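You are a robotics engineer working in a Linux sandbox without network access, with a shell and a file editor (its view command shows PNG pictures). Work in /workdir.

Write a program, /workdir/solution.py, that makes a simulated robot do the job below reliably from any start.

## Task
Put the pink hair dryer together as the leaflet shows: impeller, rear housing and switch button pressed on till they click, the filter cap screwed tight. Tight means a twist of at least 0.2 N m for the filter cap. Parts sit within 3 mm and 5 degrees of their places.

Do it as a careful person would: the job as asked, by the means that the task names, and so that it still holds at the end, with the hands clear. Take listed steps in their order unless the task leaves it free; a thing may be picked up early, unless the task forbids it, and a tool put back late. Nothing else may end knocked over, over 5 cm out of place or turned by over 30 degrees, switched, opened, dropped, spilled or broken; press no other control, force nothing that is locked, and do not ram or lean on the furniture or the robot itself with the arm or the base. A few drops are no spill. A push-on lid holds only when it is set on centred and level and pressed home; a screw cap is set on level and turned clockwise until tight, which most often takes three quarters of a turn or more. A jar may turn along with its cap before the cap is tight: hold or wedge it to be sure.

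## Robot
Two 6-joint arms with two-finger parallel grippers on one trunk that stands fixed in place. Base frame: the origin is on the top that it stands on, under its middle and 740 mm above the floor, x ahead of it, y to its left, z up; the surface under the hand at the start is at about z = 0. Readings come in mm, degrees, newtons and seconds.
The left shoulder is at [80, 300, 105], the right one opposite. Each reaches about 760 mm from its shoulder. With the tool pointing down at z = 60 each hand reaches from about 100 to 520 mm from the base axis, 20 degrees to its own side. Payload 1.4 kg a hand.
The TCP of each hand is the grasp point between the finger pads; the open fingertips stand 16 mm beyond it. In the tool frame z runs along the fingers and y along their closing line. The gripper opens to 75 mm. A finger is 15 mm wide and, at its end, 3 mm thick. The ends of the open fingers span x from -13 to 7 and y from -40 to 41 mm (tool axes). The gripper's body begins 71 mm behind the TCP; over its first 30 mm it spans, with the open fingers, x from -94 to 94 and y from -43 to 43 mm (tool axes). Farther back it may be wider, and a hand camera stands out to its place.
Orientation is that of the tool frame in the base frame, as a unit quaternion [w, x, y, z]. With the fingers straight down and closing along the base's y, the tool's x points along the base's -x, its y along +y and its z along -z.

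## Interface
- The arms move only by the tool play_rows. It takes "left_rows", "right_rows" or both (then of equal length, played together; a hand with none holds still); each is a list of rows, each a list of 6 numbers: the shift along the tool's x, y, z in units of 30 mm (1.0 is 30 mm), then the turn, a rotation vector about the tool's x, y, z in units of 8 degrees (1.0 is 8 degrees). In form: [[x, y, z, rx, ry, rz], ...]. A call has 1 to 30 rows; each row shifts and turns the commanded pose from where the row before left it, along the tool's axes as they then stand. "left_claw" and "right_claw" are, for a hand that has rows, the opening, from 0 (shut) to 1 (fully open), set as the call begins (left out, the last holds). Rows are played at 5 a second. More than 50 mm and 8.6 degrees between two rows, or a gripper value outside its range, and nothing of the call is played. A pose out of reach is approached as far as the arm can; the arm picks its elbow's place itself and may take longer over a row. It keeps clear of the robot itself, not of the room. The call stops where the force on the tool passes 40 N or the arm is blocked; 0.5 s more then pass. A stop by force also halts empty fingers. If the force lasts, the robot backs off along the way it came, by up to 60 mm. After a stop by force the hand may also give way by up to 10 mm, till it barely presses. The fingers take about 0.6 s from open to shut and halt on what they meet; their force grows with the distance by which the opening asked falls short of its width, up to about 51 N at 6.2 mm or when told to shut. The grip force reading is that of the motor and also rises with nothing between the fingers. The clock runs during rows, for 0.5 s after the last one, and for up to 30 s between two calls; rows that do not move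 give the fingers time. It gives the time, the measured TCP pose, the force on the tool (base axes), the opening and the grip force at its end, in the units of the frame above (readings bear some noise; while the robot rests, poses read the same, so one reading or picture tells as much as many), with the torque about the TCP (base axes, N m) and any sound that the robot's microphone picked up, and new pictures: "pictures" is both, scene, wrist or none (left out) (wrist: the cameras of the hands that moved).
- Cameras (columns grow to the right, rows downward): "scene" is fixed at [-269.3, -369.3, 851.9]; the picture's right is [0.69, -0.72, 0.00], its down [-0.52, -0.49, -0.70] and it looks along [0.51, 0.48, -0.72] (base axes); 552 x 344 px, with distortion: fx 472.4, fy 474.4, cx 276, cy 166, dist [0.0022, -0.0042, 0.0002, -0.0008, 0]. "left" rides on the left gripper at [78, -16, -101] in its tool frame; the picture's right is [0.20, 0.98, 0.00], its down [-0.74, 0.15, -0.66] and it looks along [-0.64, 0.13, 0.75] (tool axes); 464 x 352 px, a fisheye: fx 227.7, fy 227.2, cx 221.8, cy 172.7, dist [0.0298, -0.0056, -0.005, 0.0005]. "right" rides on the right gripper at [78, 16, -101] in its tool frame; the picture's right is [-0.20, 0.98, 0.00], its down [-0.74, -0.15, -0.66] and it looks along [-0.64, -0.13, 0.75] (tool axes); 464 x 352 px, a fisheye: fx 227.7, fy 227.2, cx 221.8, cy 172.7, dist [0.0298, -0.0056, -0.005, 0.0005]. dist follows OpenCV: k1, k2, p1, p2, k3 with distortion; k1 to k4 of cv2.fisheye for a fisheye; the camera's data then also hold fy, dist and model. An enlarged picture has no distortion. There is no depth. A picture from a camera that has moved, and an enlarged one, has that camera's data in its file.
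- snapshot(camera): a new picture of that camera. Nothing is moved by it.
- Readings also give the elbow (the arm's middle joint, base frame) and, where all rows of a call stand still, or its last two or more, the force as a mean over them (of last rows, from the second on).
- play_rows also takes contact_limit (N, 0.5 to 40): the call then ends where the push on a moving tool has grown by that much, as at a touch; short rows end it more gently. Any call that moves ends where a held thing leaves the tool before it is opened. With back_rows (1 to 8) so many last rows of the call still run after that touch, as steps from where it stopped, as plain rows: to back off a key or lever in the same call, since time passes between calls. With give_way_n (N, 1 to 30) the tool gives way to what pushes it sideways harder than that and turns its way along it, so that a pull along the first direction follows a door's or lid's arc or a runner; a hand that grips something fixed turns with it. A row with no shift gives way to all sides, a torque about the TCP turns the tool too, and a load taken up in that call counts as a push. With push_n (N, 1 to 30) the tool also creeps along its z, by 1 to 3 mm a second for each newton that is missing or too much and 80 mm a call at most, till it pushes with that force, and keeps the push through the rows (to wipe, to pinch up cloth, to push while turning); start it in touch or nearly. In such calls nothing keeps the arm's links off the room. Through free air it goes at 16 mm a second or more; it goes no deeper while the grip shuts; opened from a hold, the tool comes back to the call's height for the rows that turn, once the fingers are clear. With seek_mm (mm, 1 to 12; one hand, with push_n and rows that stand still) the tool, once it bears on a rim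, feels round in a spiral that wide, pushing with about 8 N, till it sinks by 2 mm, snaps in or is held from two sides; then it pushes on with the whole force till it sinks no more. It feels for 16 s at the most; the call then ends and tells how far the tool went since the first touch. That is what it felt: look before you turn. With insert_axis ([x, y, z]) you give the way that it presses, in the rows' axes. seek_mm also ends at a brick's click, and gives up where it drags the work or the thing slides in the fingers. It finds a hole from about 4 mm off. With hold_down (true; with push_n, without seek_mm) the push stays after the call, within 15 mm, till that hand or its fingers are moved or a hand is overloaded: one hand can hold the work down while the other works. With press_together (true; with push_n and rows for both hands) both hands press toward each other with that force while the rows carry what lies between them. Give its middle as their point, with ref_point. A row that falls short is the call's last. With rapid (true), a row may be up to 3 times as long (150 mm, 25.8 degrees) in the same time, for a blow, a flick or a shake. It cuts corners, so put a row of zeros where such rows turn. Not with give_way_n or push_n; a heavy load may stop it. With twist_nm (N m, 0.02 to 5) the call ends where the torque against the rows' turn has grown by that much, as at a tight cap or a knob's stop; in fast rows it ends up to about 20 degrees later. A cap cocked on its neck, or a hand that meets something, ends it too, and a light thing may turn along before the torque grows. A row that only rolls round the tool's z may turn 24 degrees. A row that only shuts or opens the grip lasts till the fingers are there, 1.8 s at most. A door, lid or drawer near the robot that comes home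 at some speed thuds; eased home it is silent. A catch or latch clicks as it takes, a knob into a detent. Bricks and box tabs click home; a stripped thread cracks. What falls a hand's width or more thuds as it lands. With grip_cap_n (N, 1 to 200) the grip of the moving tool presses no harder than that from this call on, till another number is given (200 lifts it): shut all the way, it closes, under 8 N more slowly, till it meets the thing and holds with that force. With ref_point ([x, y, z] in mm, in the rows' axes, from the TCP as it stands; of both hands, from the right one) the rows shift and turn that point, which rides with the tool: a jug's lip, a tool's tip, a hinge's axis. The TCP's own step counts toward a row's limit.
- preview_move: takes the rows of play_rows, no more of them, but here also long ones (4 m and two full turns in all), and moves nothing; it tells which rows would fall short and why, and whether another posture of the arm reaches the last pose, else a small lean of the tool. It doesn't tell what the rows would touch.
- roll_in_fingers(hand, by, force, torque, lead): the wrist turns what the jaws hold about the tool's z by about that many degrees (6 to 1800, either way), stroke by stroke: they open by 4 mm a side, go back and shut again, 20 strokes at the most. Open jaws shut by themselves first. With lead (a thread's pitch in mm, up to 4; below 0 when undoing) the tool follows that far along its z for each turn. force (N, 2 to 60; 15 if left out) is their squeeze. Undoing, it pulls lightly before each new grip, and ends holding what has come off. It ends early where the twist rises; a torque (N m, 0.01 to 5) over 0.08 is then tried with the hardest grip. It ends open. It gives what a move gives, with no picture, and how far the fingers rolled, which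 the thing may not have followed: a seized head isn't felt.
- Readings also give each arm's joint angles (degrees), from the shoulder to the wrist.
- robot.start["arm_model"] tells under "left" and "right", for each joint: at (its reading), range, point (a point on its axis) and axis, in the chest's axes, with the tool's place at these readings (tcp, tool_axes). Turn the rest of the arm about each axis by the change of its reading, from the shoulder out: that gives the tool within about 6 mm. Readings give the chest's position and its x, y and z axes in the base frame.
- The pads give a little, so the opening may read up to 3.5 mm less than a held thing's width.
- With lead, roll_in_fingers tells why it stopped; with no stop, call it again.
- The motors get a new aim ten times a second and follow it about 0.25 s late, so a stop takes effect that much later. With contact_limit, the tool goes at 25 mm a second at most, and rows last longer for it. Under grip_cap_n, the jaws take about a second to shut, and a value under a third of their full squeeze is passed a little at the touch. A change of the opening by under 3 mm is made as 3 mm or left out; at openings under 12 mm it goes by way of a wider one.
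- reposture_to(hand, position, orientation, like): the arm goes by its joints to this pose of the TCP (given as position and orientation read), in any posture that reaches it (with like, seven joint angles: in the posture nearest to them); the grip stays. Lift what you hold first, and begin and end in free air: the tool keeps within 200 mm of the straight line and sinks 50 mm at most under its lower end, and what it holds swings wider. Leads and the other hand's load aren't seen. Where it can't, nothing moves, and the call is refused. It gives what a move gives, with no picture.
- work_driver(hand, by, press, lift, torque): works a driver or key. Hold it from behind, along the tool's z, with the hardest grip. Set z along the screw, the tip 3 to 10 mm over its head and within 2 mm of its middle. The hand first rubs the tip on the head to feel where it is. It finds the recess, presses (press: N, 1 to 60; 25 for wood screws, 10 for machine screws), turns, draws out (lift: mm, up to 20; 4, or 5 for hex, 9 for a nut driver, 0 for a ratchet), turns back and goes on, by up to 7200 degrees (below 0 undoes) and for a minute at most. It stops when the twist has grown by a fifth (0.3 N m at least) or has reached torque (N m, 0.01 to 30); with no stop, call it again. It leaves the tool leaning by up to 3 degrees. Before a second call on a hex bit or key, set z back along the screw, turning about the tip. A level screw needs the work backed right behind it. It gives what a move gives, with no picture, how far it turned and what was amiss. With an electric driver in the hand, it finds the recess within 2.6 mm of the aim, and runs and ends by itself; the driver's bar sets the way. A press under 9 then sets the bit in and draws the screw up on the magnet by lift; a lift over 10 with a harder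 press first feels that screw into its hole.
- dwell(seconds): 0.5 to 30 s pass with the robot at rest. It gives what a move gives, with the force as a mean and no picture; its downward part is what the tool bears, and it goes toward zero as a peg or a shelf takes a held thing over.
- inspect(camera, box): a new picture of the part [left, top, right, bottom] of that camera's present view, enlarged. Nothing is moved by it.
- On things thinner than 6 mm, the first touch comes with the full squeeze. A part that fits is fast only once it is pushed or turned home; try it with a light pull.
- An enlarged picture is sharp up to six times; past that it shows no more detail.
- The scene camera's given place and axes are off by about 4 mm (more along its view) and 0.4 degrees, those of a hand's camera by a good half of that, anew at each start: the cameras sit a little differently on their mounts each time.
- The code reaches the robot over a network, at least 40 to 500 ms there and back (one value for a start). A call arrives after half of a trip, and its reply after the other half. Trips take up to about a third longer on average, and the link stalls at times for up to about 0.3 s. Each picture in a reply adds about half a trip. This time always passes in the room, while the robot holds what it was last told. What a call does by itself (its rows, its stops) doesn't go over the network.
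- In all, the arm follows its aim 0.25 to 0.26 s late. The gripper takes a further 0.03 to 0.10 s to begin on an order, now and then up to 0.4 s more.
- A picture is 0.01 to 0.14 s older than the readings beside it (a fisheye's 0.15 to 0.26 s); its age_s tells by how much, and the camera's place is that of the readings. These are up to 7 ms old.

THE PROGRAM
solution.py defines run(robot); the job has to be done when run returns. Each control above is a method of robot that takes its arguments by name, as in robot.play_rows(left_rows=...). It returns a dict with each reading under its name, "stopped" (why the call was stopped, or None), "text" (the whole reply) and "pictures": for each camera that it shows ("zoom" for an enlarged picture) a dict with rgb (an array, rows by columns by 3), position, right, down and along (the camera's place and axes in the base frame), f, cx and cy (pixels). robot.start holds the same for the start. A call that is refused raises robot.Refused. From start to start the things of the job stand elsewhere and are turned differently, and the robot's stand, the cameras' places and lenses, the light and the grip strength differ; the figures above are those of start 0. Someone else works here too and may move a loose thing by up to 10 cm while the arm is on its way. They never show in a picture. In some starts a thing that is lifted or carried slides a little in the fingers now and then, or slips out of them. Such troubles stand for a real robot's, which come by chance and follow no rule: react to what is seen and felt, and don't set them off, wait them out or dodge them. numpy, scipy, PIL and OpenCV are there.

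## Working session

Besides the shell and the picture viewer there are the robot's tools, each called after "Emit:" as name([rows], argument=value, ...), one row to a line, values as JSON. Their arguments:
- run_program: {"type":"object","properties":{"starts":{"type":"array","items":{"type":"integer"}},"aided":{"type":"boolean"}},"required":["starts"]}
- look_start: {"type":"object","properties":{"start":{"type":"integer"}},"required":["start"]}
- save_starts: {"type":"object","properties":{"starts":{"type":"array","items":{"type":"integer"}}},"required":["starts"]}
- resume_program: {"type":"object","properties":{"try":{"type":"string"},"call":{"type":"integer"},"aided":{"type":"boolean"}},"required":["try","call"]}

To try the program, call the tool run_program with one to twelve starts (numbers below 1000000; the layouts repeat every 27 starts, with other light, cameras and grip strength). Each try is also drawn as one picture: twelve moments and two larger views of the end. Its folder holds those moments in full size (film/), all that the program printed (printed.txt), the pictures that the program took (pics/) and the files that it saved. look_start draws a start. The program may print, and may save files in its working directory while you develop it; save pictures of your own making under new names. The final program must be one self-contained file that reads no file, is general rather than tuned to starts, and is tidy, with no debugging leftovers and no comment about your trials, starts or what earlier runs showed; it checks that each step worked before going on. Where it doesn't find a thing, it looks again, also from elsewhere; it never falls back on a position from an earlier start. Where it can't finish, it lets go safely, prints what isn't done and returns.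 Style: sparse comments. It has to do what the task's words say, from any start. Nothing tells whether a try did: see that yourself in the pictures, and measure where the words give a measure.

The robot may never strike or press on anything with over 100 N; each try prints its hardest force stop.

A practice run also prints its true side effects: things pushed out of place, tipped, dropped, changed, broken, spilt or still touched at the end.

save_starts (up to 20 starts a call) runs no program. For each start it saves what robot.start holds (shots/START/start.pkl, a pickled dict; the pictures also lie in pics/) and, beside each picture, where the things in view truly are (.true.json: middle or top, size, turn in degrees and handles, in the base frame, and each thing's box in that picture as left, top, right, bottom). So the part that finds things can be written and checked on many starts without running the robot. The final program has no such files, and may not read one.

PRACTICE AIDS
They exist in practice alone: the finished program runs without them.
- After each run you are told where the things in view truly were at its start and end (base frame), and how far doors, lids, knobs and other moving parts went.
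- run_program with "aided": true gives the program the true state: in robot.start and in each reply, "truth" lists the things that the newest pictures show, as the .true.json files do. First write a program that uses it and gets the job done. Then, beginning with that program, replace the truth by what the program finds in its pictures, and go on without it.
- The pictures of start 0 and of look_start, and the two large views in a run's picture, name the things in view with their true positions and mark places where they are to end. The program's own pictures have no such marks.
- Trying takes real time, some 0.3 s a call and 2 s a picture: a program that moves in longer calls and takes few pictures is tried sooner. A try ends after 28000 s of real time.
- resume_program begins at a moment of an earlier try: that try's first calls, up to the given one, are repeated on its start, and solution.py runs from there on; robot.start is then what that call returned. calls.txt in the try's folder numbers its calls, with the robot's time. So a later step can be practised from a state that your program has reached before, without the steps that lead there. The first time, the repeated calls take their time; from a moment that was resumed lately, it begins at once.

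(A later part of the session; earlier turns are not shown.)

```bash
cd /workdir && wc -l src/*.py && cat build.sh && cat t49.py && cat src/g_plan.py
```

```text
   166 src/a_base.py
   312 src/b_vision.py
   182 src/c_models.py
   164 src/d_world.py
   515 src/e_arm.py
   188 src/f_find.py
   217 src/g_plan.py
   147 src/h_search.py
   443 src/i_work.py
    77 src/z_job.py
  2411 total
#!/bin/bash
# build.sh final -> the real program;  build.sh [extra.py ...] -> with the development harness
cd /workdir
if [ "$1" = final ]; then cat src/*.py | grep -v '#dbg$' > solution.py; else cat src/*.py exp/dev3.py "$@" > solution.py; fi
python -m py_compile solution.py && wc -l solution.py; python -m pyflakes solution.py 2>/dev/null | head
from t48 import *
for n,starts in((22,range(14,26)),(21,(3,6,7,10,5,0,4,38,36,39)),(19,(1,2,8,13))):
  for s in starts:
    r=Run(n,s); r.state(r.points[0][1]); w=r.w; m,h=r.job.hands.main,r.job.hands.helper
    for p in w.parts[:6]: p.state,p.T='home',w.home(p)
    cap=w.parts[6]; cap.T=w.home(cap); cap.state='set'
    P=Planner(w,cap,m); hold,g=P.two_handed(30); H=hold.tool(w.body); G=g.tool(cap.T); G2=turned(G,w.body[:3,3],UP,-30); B=hb(h,H,67)
    qh=h.joints_for(H); b=h.balls(qh)
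    print(s,show(hold,w.body),'|',show(g,cap.T)[5:],'gap %.0f %.0f'%(near(hb(m,G,75),B,G,H)[0],near(hb(m,G2,75),B,G,H)[0]),'room %.0f'%w.obstacles().clearance(b[b[:,3]>10]),qh.round())


# ---------------------------------------------------------------- planning grasps

class Grasp(namedtuple("Grasp", "arm grip closing lean opening cost")):
    """The fingers close across a part's axis, along closing, and lean against that axis by lean."""

    def tool(self, T, back=0.0):
        z = T[:3, 2]
        y = unit(self.closing - (self.closing @ z) * z)
        R = np.c_[cross(y, z), y, z] @ tool_axes(0, self.lean)
        return pose(R, T[:3, 3] + self.grip.height * z - R @ (PAD + UP * (self.grip.shy + back)))


def closing_lines(T, step=15):
    z = T[:3, 2]
    level = unit(cross(UP, z)) if abs(z[2]) < 0.995 else unit(cross(z, vec(1, 0, 0)))
    return [rot(z * math.radians(a)) @ level for a in range(0, 360, step)]


def strain(q):
    return abs(q[4] - 90) / 30 + abs(q[5]) / 80 + max(0.0, 14 - slack(q)) / 5


class Planner:
    HOVER, RISE, HOLD_BACK, PRESS = 62.0, 30.0, 75.0, 30.0

    def __init__(self, world, part, main, daring=False):
        """A daring planner takes flatter, farther and tighter grasps."""
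        self.world, self.part, self.main, self.daring = world, part, main, daring
        self.things = {arm: world.obstacles(arm, skip=[part], parked=True) for arm in world.arms}

    def ill_luck(self, G):
        """A cost for poses of the tool like those at which something went wrong."""
        return sum(3 * max(0.0, 1 - turn / 25) for far, turn in (gap(G, T) for T in self.world.mishaps) if far < 80)

    def blindness(self, arm, G, T):
        """The share of the part that the dryer hides from the hand's camera."""
        P = apply(T, self.part.corners[1::3])
        return 1 - unblocked(P, (G @ arm.eye_in_hand)[:3, 3], self.world.dryer()).mean()

    def grasp(self, arm, T, grip, lean):
        """The best way to take or leave the part at a pose with this grip and lean, or None."""
        things, own = self.things[arm], Obstacles([(T, r, 0, z0, z1) for r, _, z0, z1 in self.part.tubes], [], [])
        down, level, squeeze_by = (0.25, 0.8, 3) if self.daring else (0.5, 0.65, 0)
        options = []
        for closing in closing_lines(T):
            g = Grasp(arm, grip, closing, lean, 0, 0)
            G = g.tool(T)
            q = arm.joints_for(G) if -G[2, 2] > down and abs(G[2, 1]) < level else None
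            if slack(q) > 3 - squeeze_by:
                options.append((strain(q) + 2 * abs(G[2, 1]) + max(0.0, G[2, 2] + 0.8) * 5 + self.ill_luck(G), g, G, q))
        best = None
        for cost, g, G, q in sorted(options, key=lambda o: o[0]):
            if best and best.cost <= cost:
                break
            if own.clearance(arm.balls(q, grip.width + 7, load=False)) < 0.3:
                continue
            way = [arm.joints_for(H) for H in (g.tool(T, 25), g.tool(T, self.HOVER), shifted(G, UP * self.RISE))]
            if min(map(slack, way)) < max(0.5, 2 - squeeze_by):
                continue
            for extra, penalty in ((24, 0), (13, 1), (7, 3))[:2 + self.daring]:
                opening = min(75, grip.width + extra)
                balls = arm.balls(q, opening, load=False)
                if things.clearance(balls) < 1 - squeeze_by / 2:
                    continue
                rooms = [things.clearance(arm.balls(p, opening, load=False)) for p in way]
                side = things.clearance(balls[balls[:, 2] - balls[:, 3] > BOARD_TOP + 12])
                total = cost + penalty + max(0.0, 10 - min(side, *rooms)) / 2.5
                if min(min(rooms) - 3, side - 2) > -squeeze_by and (not best or total < best.cost):
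                    total += 2 * self.blindness(arm, g.tool(T, 15), T)
                    best = min(filter(None, (best, g._replace(opening=opening, cost=total))), key=lambda b: b.cost)
        return best

    def grasps(self, arm, T):
        """All ways to hold the part at a pose, by grip and lean."""
        tilt = angle(T[:3, 2], UP)
        leans = [a for a in range(-180, 180, 5) if abs(abs(a) - tilt) <= 60 + 15 * self.daring]
        grips = self.part.grips + [g._replace(shy=5) for g in self.part.grips] * self.daring
        found = {(grip, lean): self.grasp(arm, T, grip, lean) for grip in grips for lean in leans}
        return {key: g for key, g in found.items() if g}

    @lru_cache(maxsize=None)
    def entry(self, lean):
        """The best way for the main hand to bring the part home with this lean, or None."""
        world, part, arm = self.world, self.part, self.main
        things, grip, best = self.things[arm], part.grips[0], None
        ends = [world.home(part, h) for h in (part.release, part.mouth, world.headroom(part) + 20)]
        blockers = world.dryer() + [(p.shape, p.T) for p in world.parts if p.state == "loose" and p.T is not None and p is not part]
        for turn in range(-90, 91, 10):
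            closing = rot_z(arm.azimuth(ends[0][:3, 3]) + turn)[:, 1]
            g = Grasp(arm, grip, closing, lean, min(75, grip.width + (12 if part.fold == 4 else 20)), 0)
            qs = [arm.joints_for(G) for G in [g.tool(T) for T in ends] + [g.tool(ends[0], 20)]]
            if min(map(slack, qs)) < 2.5:
                continue
            balls = [arm.balls(q, g.opening, load=False) for q in qs[:3]]
            side = min(things.clearance(b[b[:, 3] > 1]) for b in balls)
            eye = (g.tool(ends[1]) @ arm.eye_in_hand)[:3, 3]
            mouth = ends[1][:3, 3] + UP * 3 + (part.radius + 8) * unit((eye - ends[1][:3, 3]) * (1, 1, 0))
            cost = max(map(strain, qs)) + max(0.0, 8 - side) / 3 + 3 * (not unblocked(mouth[None], eye, blockers)[0])
            cost += self.ill_luck(g.tool(ends[1])) / 2
            if part.snaps:
                cost += np.clip(-slack(qs[0] + arm.lead_for(-self.PRESS * UP, ends[0][:3, 3], q=qs[0])), 0, 5)
            if side > 1.5 and (not best or cost < best.cost):
                best = g._replace(cost=cost)
        return best

    def direct(self, T, leans=(25, 30, 20, 35, 40, 45)):
        """The best pair of a grasp of the upright part and its entry, with their cost; or None."""
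        pairs = []
        for lean in leans:
            entry = self.entry(lean)
            take = entry and self.grasp(self.main, T, self.part.grips[0], lean)
            if take:
                pairs.append((0.6 * take.cost + entry.cost + abs(lean - 25) / 10, take, entry))
        return min(pairs, key=lambda p: p[0], default=None)

    def two_handed(self, stroke):
        """How the helper is to hold the housing, and how the main hand takes the cap at the start of each stroke."""
        world, arm, holder = self.world, self.main, self.main.other
        cap, axis, things = world.home(self.part), world.body[:3, 3], world.obstacles()
        turns, holds = [], []
        for lean, turn in itertools.product((35, 30, 25), range(-60, 91, 10)):
            g = Grasp(arm, self.part.grips[0], rot_z(arm.azimuth(axis) + turn)[:, 1], lean, 75, 0)
            qs = [arm.joints_for(G) for G in (g.tool(cap), turned(g.tool(cap), axis, UP, -stroke), shifted(g.tool(cap), UP * 49))]
            if min(map(slack, qs)) > 3:
                balls = np.vstack([arm.balls(q, 75) for q in qs])
                if things.clearance(balls[balls[:, 3] > 10]) > 10:
                    turns.append((g._replace(cost=max(map(strain, qs)) + self.ill_luck(g.tool(cap)) / 4), balls))
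        for lean, grip, turn in itertools.product((70, 75, 80), (Grip(88, 67.7), Grip(98, 67)), range(-90, 91, 10)):
            g = Grasp(holder, grip, rot_z(holder.azimuth(axis) + turn)[:, 1], lean, 75, 0)
            qs = [holder.joints_for(g.tool(world.body, back)) for back in np.linspace(0, self.HOLD_BACK, 4)]
            if min(map(slack, qs)) > 3:
                balls = [holder.balls(q, 75) for q in qs]
                room = min(things.clearance(b[b[:, 3] > 10]) for b in balls)
                if room > 3:
                    cost = max(map(strain, qs)) + max(0.0, 12 - room) / 3 + self.ill_luck(g.tool(world.body))
                    holds.append((g._replace(cost=cost), balls[0]))
        pairs = []
        for (grasp, A), (hold, B) in itertools.product(turns, holds):
            room = ball_gap(A, B)
            if room > 2:
                pairs.append((grasp.cost + 0.5 * hold.cost + max(0.0, 14 - room) / 2, hold, grasp))
        if not pairs:
            raise Trouble("there is no room to hold the housing")
        self.dbg = min(pairs, key=lambda p: p[0])[0]  #dbg
        return min(pairs, key=lambda p: p[0])[1:]

    def spots(self, count):
        """Free places, on the board if there are any, that suit the main hand."""
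        world, things = self.world, self.things[self.main]
        grid = np.mgrid[-340:341:20, -280:141:20].reshape(2, -1).T.astype(float)
        beyond = (np.abs(grid) - BOARD_HALF).max(1)
        P = apply(world.board, np.c_[grid, np.full(len(grid), 30.0)])
        room = things.room_across(P) - self.part.size
        near, far = (np.linalg.norm((P - a.root)[:, :2], axis=1) for a in sorted(world.arms, key=lambda a: a is not self.main))
        cost = np.maximum(0, 70 - room) / 15 + np.abs(near - 340) / 50 + np.maximum(0, far - 480) / 120 + 2 * (beyond > 0)
        cost[(room < 15) | (np.abs(beyond) < self.part.size + 8)] = 99
        out = []
        while len(out) < count and cost.min() < 99:
            out.append(P[cost.argmin()])
            cost[np.linalg.norm(P - out[-1], axis=1) < 70] = 99
        return out

    def aside(self, arm, grip, lean):
        """A pose to leave the held part in and the way to do so, or None."""
        world, part = self.world, self.part
        spots = self.spots(12)
        axes = [UP] + [leaning(rot_z(a)[:, 0], part.lying) for a in range(0, 360, 45)] + [-UP]
        for off, axis, spot in itertools.product((0, -10, 10, -25, 25), axes, spots):
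            goal = resting(world, part, spot, axis)
            leave = self.grasp(arm, goal, grip, lean + off) or self.grasp(arm, goal, grip._replace(shy=5), lean + off)
            if leave:
                return goal, leave
        return None

    def link(self, takes, leaves, upright):
        """The cheapest pair of a grasp and a way to leave the part, askew if need be, so that it tips into its pose."""
        tipping = math.degrees(math.atan2(self.part.radius, self.part.height / 2))
        askew = 5 * max(1, round(((tipping if upright else 95 - tipping) - (12 if self.daring else 26)) / 5))
        pairs = [(take.cost + leave.cost + 6 * abs(off) / askew + 0.3 * (grip != self.part.grips[0]) + grip.shy / 8, take, leave)
                 for (grip, lean), take in takes.items() for off in range(-askew, askew + 1, 5)
                 for leave in [leaves.get((grip, (lean + off + 180) % 360 - 180))] if leave]
        return min(pairs, key=lambda p: p[0], default=None)

    def detour(self):
        """The first move of the best series that leaves the part upright in the main hand's reach:
        (the part's pose as it is to be taken, grasp, pose to leave it in, way to leave it); or None."""
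        world, part = self.world, self.part
        starts = [part.T] + ([part.flipped(part.T)] if part.reversible else [])
        holds = {}

        def ways(arm, T):
            if (arm, id(T)) not in holds:
                holds[arm, id(T)] = self.grasps(arm, T)
            return holds[arm, id(T)]

        def step(T, goals):
            moves = [(pair[0] + left + 4, T, pair[1], goal, pair[2]) for arm in world.arms if ways(arm, T)
                     for goal, left in goals for pair in [self.link(ways(arm, T), ways(arm, goal), goal[2, 2] > 0.9)] if pair]
            return min(moves, key=lambda m: m[0], default=None)

        def best_first_move(goals):
            return min(filter(None, (step(T, goals) for T in starts)), key=lambda m: m[0], default=None)

        spots = self.spots(8)
        upright = [resting(world, part, p, UP) for p in spots]
        goals = [(T, pair[0]) for T in upright for pair in [self.direct(T)] if pair][:5]
        move = best_first_move(goals)
        lying = [resting(world, part, p, leaning(rot_z(a)[:, 0], part.lying)) for p in spots[:3] for a in range(0, 360, 30)]
        for _ in range(2):
            if move and move[0] < 16:
                break
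            goals = goals + [(T, m[0]) for T in lying for m in [step(T, goals)] if m]
            move = best_first_move(goals)
        self.dbg = move and move[0]  #dbg
        return move and move[1:]
```

```bash
cd /workdir && cat src/i_work.py
```

```text
# ---------------------------------------------------------------- handling the parts

class Hands:
    """Taking parts up, setting them down and bringing them to the dryer."""

    def __init__(self, world, search):
        self.world, self.search = world, search
        self.main, self.helper = sorted(world.arms, key=lambda a: norm(a.root - world.body[:3, 3]))

    def fetch(self, part):
        """Takes the part up for putting it in, or else moves it one step nearer to a pose that allows that."""
        for daring in (False, True):
            planner = Planner(self.world, part, self.main, daring)
            direct = part.tilt < 4 and planner.direct(part.T)
            move = (not direct or direct[0] > 7) and planner.detour()
            if direct or move:
                break
        note("FETCH", part.name, direct and (direct[0], show(direct[1], part.T)), move and (planner.dbg, show(move[1], move[0]), move[2][:3, 3], move[2][:3, 2], show(move[3], move[2])))  #dbg
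        if move:
            part.T, take, goal, leave = move
            if self.take(part, take):
                self.set_down(part, goal, leave)
        elif direct:
            self.take(part, direct[1])
        else:
            part.lose()
            raise Trouble("no hand can take the %s where it lies" % part.name)

    def look_at(self, arm, part, doubt, afresh=False):
        """Corrects the pose of a loose part from the hand's own camera; afresh, it also weighs other postures."""
        upright = part.tilt < 4
        turns = [0.7, 0.7, 6] if upright else [doubt, doubt, 6]
        prior = spread([doubt, doubt, min(doubt, 1.8)], 1)
        prior[3:, 3:] = spread(1, turns, part.T[:3, :3])[3:, 3:]
        pic = arm.zoom(part.middle, part.size + 8 + 2 * doubt)
        expected = Trace(pic, [(part.shape, part.T)], part.middle)
        if expected.w.sum() < 0.3 * expected.possible:
            return
        worth, T = appraise(pic, part, part.T, prior, strict=0.5)
        note("   look", worth, pic.dbg, untwist(T @ inv(part.T), part.middle) * DEG, versus(part))  #dbg
        if worth < 0.52:
            part.lose()
            raise Trouble("the %s is no longer where it was" % part.name)
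        part.T = upended(part, T) if upright else T
        if afresh:
            other, T = settle(self.world, part, [pic], part.middle, doubt, strict=0.5)
            if other > worth + 0.06 and 15 < angle(T[:3, 2], part.T[:3, 2]) < (165 if part.reversible else 181):
                note("   otherwise", other)  #dbg
                part.rest_at(T)

    def take(self, part, grasp):
        """Tells whether it took the part; if not, things lie otherwise than was planned for."""
        arm, planned = grasp.arm, grasp.tool(part.T)
        arm.reach(grasp.tool(part.T, Planner.HOVER), **arm.jaws(grasp.opening))
        as_before = self.search.muster(part, arm.sight())
        self.look_at(arm, part, 5, afresh=True)
        far, turn = gap(planned, grasp.tool(part.T))
        if far > 7 or turn > 8 or not as_before:
            return False
        arm.retreat = [arm.tool]
        arm.move(grasp.tool(part.T, 25))
        self.look_at(arm, part, 2)
        arm.move(grasp.tool(part.T, 5), step=5)
        self.look_at(arm, part, 1)
        arm.arrive(grasp.tool(part.T), 0.9)
        arm.claw(0, part.squeeze, rows=9)
        note("  closed", arm.width, arm.reply[arm.side + "_finger_force"], arm.force, apply(inv(grasp.tool(part.T)), arm.tool[:3, 3]), versus(part))  #dbg
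        if abs(arm.width + 1 - grasp.grip.width) > 4:
            part.lose()
            raise Trouble("the fingers missed the %s" % part.name)
        arm.hold(part, between_fingers(part, arm.tool, grasp.grip))
        arm.retreat, self.world.heard = [], ""
        arm.lift(Planner.RISE)
        self.look_in_hand(arm, 1.5, 3)
        self.search.muster(part)
        return True

    def look_in_hand(self, arm, shift, turn):
        part = arm.held
        pic = arm.zoom(part.middle, part.size + 12)
        for scale in (1, 3):
            worth, T = appraise(pic, part, part.T, spread(shift * scale, turn * scale), apply(arm.tool, PAD), 0.7)
            note("   held", worth, pic.dbg, untwist(T @ inv(part.T), apply(arm.tool, PAD)) * DEG, versus(part))  #dbg
            if worth > 0.7:
                break
        if worth > 0.45:
            arm.hold(part, T)

    def free(self, arm):
        """After some trouble, brings a hand clear of the work, and empty."""
        if arm.held:
            arm.claw(0, rows=10)
            if arm.width < 5:
                arm.held.lose()
                arm.held = None
        if arm.retreat and not arm.held:
            arm.send([arm.q] * 2)
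            if arm.width > 5:
                arm.claw(arm.width + 14)
        arm.back_off()
        if arm.held:
            self.put_aside(arm)

    def put_aside(self, arm):
        part = arm.held
        self.look_in_hand(arm, 1.5, 3)
        way = Planner(self.world, part, arm).aside(arm, *arm.grip())
        if not way:
            raise Trouble("there is no place to set the %s down" % part.name)
        self.set_down(part, *way)

    def set_down(self, part, goal, leave):
        arm = leave.arm

        def place(height):
            tool = leave.tool(goal)
            T = tool @ inv(arm.tool) @ part.T
            if angle(T[:3, 2], goal[:3, 2]) < 4.5:
                T = pose(swing(T[:3, 2], goal[:3, 2]) @ T[:3, :3])
            shift = apply(goal, UP * part.height / 2) - apply(T, UP * part.height / 2)
            shift[2] = apply(goal, part.corners)[:, 2].min() + height - apply(T, part.corners)[:, 2].min()
            return shifted(T, shift) @ inv(part.T) @ arm.tool

        arm.reach(place(Planner.RISE))
        arm.sight()
        self.look_in_hand(arm, 1, 2)
        arm.move(place(4), step=5)
        arm.follow(arm.straight(place(-1), step=2), free=False, rest=2)
        note("  down", arm.force, versus(part))  #dbg
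        arm.retreat = [shifted(arm.tool, -Planner.HOVER * arm.tool[:3, 2])]
        arm.let_go(leave.opening)
        part.rest_at(resting(self.world, part, part.middle, goal[:3, 2]))
        arm.back_off()
        worth, T = settle(self.world, part, [arm.zoom(part.middle, part.size + 22)], part.middle, 4)
        part.rest_at(T)
        note("  set down", worth, versus(part))  #dbg
        if worth < 0.68:
            part.lose()

    # at the dryer

    def witness(self, part):
        """The camera that best sees the part's place from across the main hand's line of sight, and how well."""
        point = self.world.home(part, part.mouth)[:3, 3]
        ray = unit(point - self.main.camera[:3, 3])
        merits = [(c.view_of(point, part.radius, self.world.mates(part)) ** 2 * norm(cross(ray, unit(point - c.camera[:3, 3]))), c)
                  for c in (self.helper, self.search.scene)]
        return max(merits, key=lambda m: m[0])

    def post_witness(self, part):
        point = self.world.home(part, part.mouth)[:3, 3]
        if self.witness(part)[0] < 0.6:
            q = self.helper.viewpoint(point, 330, self.world.mates(part), unit(point - self.main.camera[:3, 3]))
            if q is not None:
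                self.helper.travel(q)
                self.helper.sight()
        note("  witness", self.witness(part)[0], self.witness(part)[1].name, self.helper.q)  #dbg

    def views(self, part):
        """Two pictures of a part at the dryer, each placed by the dryer itself."""
        mouth = self.world.home(part, part.mouth)[:3, 3]
        point = (mouth + part.middle) / 2 - UP * 4
        radius = max(part.radius + 22, norm(mouth - part.middle) / 2 + part.height / 2 + 14)
        marks = [m for m in self.world.dryer() if m[0] is STEM or not part.on_stem]
        return [c.focus(point, radius, marks, 0.1 if part.on_stem else 1.5) for c in (self.main, self.witness(part)[1])]

    def gauge(self, part, shift=0.8, turn=1.2):
        """Corrects the pose of the held part against the dryer; tells whether a camera made out the dryer."""
        arm, pics = self.main, self.views(part)
        for scale in (1, 4):
            fit = Fit(pics, [(part.shape, part.T)], apply(arm.tool, PAD), spread(shift * scale, turn * scale))
            if fit.score > 0.75 * part.clarity:
                break
        if fit.score > 0.5 * part.clarity:
            arm.hold(part, fit.M @ part.T)
        note("  gauge", fit.score, fit.count, untwist(fit.M, apply(arm.tool, PAD)) * DEG, arm.force, at_home(part))  #dbg
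        return any(pic.sure for pic in pics)

    def astray(self, part):
        """Where the part's underside is, from the foot of its axis in the dryer."""
        return part.T[:3, 3] - self.world.home(part, 0)[:3, 3]

    def over(self, part, entry, height):
        """The tool pose that holds the part upright on its axis in the dryer."""
        tool = self.main.tool
        R = swing(part.T[:3, 2], UP)
        R = swing(unit(R @ tool[:3, 1] * (1, 1, 0)), entry.closing) @ R
        return pose(R @ part.T[:3, :3], self.world.home(part, height)[:3, 3]) @ inv(part.T) @ tool

    def put_in(self, part):
        arm, world = self.main, self.world
        entry = Planner(world, part, arm).entry(arm.grip()[1])
        if not entry:
            raise Trouble("the %s is held at a slant" % part.name)
        note("PUT IN", part.name, show(entry, world.home(part)))  #dbg
        top = world.headroom(part)
        arm.reach(self.over(part, entry, top + 20))
        self.helper.rest(arm.q)
        arm.sight()
        self.post_witness(part)
        if not self.gauge(part, 1.5, 2):
            raise Trouble("the dryer is not where it was")
        arm.retreat = [self.over(part, entry, top + 20)]
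        if top > part.mouth + 5:
            arm.move(self.over(part, entry, top + 5), step=5)
            self.gauge(part)
        self.enter(part, entry)
        arm.move(self.over(part, entry, part.release), step=3, free=False, rest=2)
        note("  deep", arm.force, at_home(part))  #dbg
        if part.snaps:
            self.press(part)
        if part.screws:
            Wrench(self, part).turn(30, lean_on=3)
        arm.let_go(entry.opening)
        part.state = "set"
        arm.back_off()

    def line_up(self, part, entry, dip):
        """Brings the part to where a dip of the shoulder will take it into its place."""
        arm, tolerance = self.main, 0.5 if part.snug else 0.75

        def ready():
            point = part.T[:3, 3]
            return twist(-4 * arm.levers(point) @ dip, point) @ self.over(part, entry, part.mouth - 1)

        arm.move(ready(), step=4, free=False)
        for _ in range(3):
            arm.arrive(ready(), tolerance, part.T[:3, 3])
            self.gauge(part)
            if self.entered(part) or norm((ready() @ inv(arm.tool) @ part.T - part.T)[:2, 3]) < tolerance and part.tilt < 1.8:
                return

    def enter(self, part, entry):
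        arm = self.main
        dip = arm.SHOULDER / -arm.levers(part.T[:3, 3])[2, 1]
        dipped = None
        for _ in range(8):
            self.line_up(part, entry, dip)
            if dipped is not None and self.entered(part):       # it had caught after all, and has raised the dryer
                arm.must(arm.follow(joint_line(arm.sign, arm.q, dipped, 2, 1), rest=3, free=False))
            elif not self.entered(part):
                depth = self.astray(part)[2] - part.mouth + 5
                arm.must(arm.follow([arm.q + dip * depth * share for share in (0.25, 0.5, 0.75, 1)], rest=3, free=False))
            note("  peck", arm.force, at_home(part))  #dbg
            for more in (0.5, 0.5, 0):
                self.gauge(part, 1, 2)
                if self.entered(part) or "snap" in self.world.heard:
                    return
                x, y, z = self.astray(part)
                if more and (z > part.mouth + 0.6 or math.hypot(x, y) < 0.8):       # the shoulder may have stuck
                    arm.must(arm.send([arm.aim + more * share * arm.SHOULDER for share in (0.5, 1, 1, 1)]))
            dipped = arm.q
        raise Trouble("the %s does not go in" % part.name)

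    def entered(self, part):
        x, y, z = self.astray(part)
        return math.hypot(x, y) < 2.2 and z + part.radius * math.sin(math.radians(part.tilt)) < part.mouth - 0.8

    def press(self, part):
        arm, world = self.main, self.world
        aim, lead = arm.aim.copy(), arm.lead_for(-UP, part.T[:3, 3])
        force, stopped = 0, None
        while force < Planner.PRESS and "snap" not in world.heard and not stopped:
            stopped = arm.send([aim + lead * (force + more) for more in (2, 4, 5, 5)])
            force += 5
            note("  press", force, arm.force, world.heard, stopped)  #dbg
        if not stopped:
            arm.send([aim + lead * force * share for share in (0.8, 0.6, 0.4, 0.2, 0, 0)])
        if "snap" not in world.heard:
            self.gauge(part, 1.5, 3)
            if norm(self.astray(part) - UP * part.seat) > 1.8:
                raise Trouble("the %s did not click" % part.name)

    def tamp(self, part, force):
        """Pushes a part that stands proud of its seat down with the shut fingertips."""
        arm = self.main
        axes = arm.tool[:3, :3]
        top = apply(part.T, UP * part.height) + part.tubes[-1][1] * unit(axes[:, 2] * (1, 1, 0))
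        proud = self.astray(part)[2] - part.seat

        def tips(height):
            return pose(axes, top + UP * height - axes @ TIP)

        arm.retreat = [arm.tool]
        arm.claw(0, 10, rows=7)
        arm.move(tips(6), step=6)
        arm.move(tips(-1), step=2, free=False)
        arm.move(tips(-1 - proud), step=1.5, free=False, rest=3, push=arm.lead_for(-force * UP, top))
        note("  tamped", force, arm.force, apply(arm.tool, TIP) - top)  #dbg
        arm.back_off()
        arm.claw(60)

    def on_dryer(self, part, heights, shift, turn, need):
        """Fits a part that is not held to where it is on the dryer; tells whether it is there."""
        R = swing(part.T[:3, 2], UP) @ part.T[:3, :3]
        part.T = pose(R, self.world.home(part, max(part.seat, part.mouth - 10))[:3, 3])
        pics, found = self.views(part), []
        for height in heights:
            T = pose(R, self.world.home(part, height)[:3, 3])
            fit = Fit(pics, [(part.shape, T)], apply(T, UP * part.height), spread([shift, shift, 2.5], [turn, turn, 8]))
            found.append((fit.score, fit.M @ T))
        score, part.T = max(found, key=lambda f: f[0])
        note("  on dryer", score / part.clarity, at_home(part))  #dbg
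        return score > need * part.clarity

    def fell_on_dryer(self, part):
        """Looks for a part that was lost over the dryer."""
        world = self.world
        if part.last_seen is None or norm((part.last_seen - world.home(part)[:3, 3])[:2]) > 30:
            return False
        if not self.search.go_see(world.home(part, part.mouth)[:3, 3], 200, [self.main]):
            return False
        self.main.sight()
        self.post_witness(part)
        part.T = world.home(part)
        if not self.on_dryer(part, np.arange(part.seat, world.headroom(part) + 8, 6), 4, 6, 0.7):
            part.lose()
            return False
        part.state = "set" if self.entered(part) and not part.snaps else "loose"
        return True

    def seat(self, part):
        """Sees that a part that was let go on the dryer sits in its place, and helps it there."""
        for force in (8, 16, 24, None):
            if not self.on_dryer(part, np.arange(part.seat, part.release + 8, 6), 0.8, 1.5, 0.5):
                part.lose()
                raise Trouble("the %s is not on the dryer" % part.name)
            if part.screws:
                Wrench(self, part).tighten()
            if part.snaps or part.screws or self.astray(part)[2] < part.seat + 2.4 and part.tilt < 4:
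                part.state, part.T = "home", pose(upended(part, part.T)[:3, :3], self.world.home(part)[:3, 3])
                return
            if not force or part.tilt > 6:
                break
            self.tamp(part, force)
        part.state = "loose"


def upended(part, T):
    """The same place, but exactly upright."""
    return pose(swing(T[:3, 2], UP) @ T[:3, :3], apply(T, UP * part.height / 2) - UP * part.height / 2)


def between_fingers(part, tool, grip):
    """The part's pose once the fingers have centred it."""
    y, z, point = tool[:3, 1], part.T[:3, 2], apply(part.T, UP * grip.height)
    R = swing(z, z - (z @ y) * y)
    return pose(R, point - ((point - tool[:3, 3]) @ y) * y - R @ point) @ part.T


class Wrench:
    """One hand holds the housing while the other turns the cap, stroke by stroke."""
    STROKE, PITCH, TIGHT = 30, 4.0, 0.42

    def __init__(self, hands, cap):
        self.hands, self.cap, self.world = hands, cap, hands.world
        self.arm, self.holder = hands.main, hands.helper
        self.axis, self.twists, self.turned = self.world.body[:3, 3], [], 0

    def twist(self):
        arm = self.arm
        force = np.array(arm.reply[arm.side + "_force"])
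        return arm.reply[arm.side + "_wrist_torque"][2] + cross(arm.tool[:3, 3] - self.axis, force)[2] / 1000

    def turn(self, stroke, lean_on=0):
        """Turns the gripped cap clockwise; tells whether it came tight."""
        arm, start, done, rise = self.arm, self.arm.tool, 0, 0
        while done < stroke and rise < self.TIGHT:
            angles = done + (3 if rise > 0.2 else 6) * vec(1, 2, 3) / 3
            path = [arm.joints_for(shifted(turned(start, self.axis, UP, -a), -UP * self.PITCH * a / 360), arm.way) for a in angles]
            arm.must(arm.follow(path, rest=2, push=arm.lead_for(-lean_on * UP, self.axis), free=False))
            self.turned += angles[-1] - done
            done = angles[-1]
            self.twists.append(self.twist())
            rise = self.twists[-1] - min(0.25, np.median(self.twists[:15]))
        note("  turned", self.turned, np.array(self.twists[-7:]), arm.force, arm.width, self.world.heard, arm.reply[self.holder.side + "_wrist_torque"])  #dbg
        arm.send([arm.aim + (arm.q - arm.aim) * share for share in (1 / 3, 2 / 3, 1)])
        return rise >= self.TIGHT

    def sees_dryer(self, arm, height, radius):
        return arm.focus(self.axis + UP * height, radius, self.world.dryer() + [(self.cap.shape, self.cap.T)]).sure

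    def hold_housing(self, hold):
        holder, body = self.holder, self.world.body
        holder.travel(holder.joints_for(hold.tool(body, Planner.HOLD_BACK)), **holder.jaws(75))
        holder.sight()
        holder.retreat = [holder.tool]
        sure = False
        for back in (42, 0):
            sure |= self.sees_dryer(holder, hold.grip.height, 70)
            if not (sure or back):
                raise Trouble("the %s hand's camera does not make out the housing" % holder.side)
            holder.move(hold.tool(body, back), step=6)
        self.sees_dryer(holder, hold.grip.height, 70)
        holder.arrive(hold.tool(body), 0.8)
        holder.claw(0, 40, rows=9)
        note("  holding", holder.width, holder.force, at_home(self.cap))  #dbg
        if abs(holder.width + 1 - hold.grip.width) > min(4.0, 1.6 + 0.2 * len(self.world.mishaps)):
            raise Trouble("the fingers do not hold the housing where they should")
        holder.send([holder.q + holder.lead_for(0 * UP, self.axis, 0.2 * UP)] * 2)

    def stroke(self, grasp):
        """Grips the cap, turns it and swings back open; tells whether it came tight."""
        arm, cap, before = self.arm, self.cap, self.turned
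        self.sees_dryer(arm, 130, 55)
        arm.retreat = [shifted(grasp.tool(cap.T), UP * 45)]
        arm.move(grasp.tool(cap.T), step=6, free=False)
        arm.arrive(grasp.tool(cap.T), 0.8)
        if gap(arm.tool, grasp.tool(cap.T))[0] > 4:
            raise Trouble("the hands are in each other's way")
        arm.claw(0, cap.squeeze, rows=8)
        note("  grip", arm.width, arm.force, at_home(cap), cap_turn())  #dbg
        if abs(arm.width + 1 - grasp.grip.width) > 4:
            raise Trouble("the fingers missed the cap")
        tight = self.turn(self.STROKE)
        arm.claw(75, rows=4)
        back = [turned(arm.tool, self.axis, UP, (self.turned - before) * i / 6) for i in range(1, 7)]
        arm.must(arm.follow(list(map(arm.joints_for, back)), free=False))
        return tight

    def tighten(self):
        world, arm, holder, cap = self.world, self.arm, self.holder, self.cap
        hold, grasp = Planner(world, cap, arm).two_handed(self.STROKE)
        note("TIGHTEN", show(hold, world.body), show(grasp, cap.T))  #dbg
        thread = proud = np.clip(self.hands.astray(cap)[2] - cap.seat, 0, self.PITCH)
        cap.T = world.home(cap, cap.seat + proud)
        arm.travel(arm.joints_for(shifted(grasp.tool(cap.T), UP * 45)), **arm.jaws(75))
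        arm.sight()
        self.hold_housing(hold)
        tight = False
        while not tight and self.turned < 900:
            tight = self.stroke(grasp)
            proud = max(0.0, thread - self.PITCH * self.turned / 360)
            cap.T = world.home(cap, cap.seat + proud)
        arm.back_off()
        holder.send([holder.q] * 2)
        holder.claw(75, rows=5)
        if not tight or proud > 0.9:
            raise Trouble("the cap does not come tight on its seat")
        holder.back_off()
        holder.rest()
```

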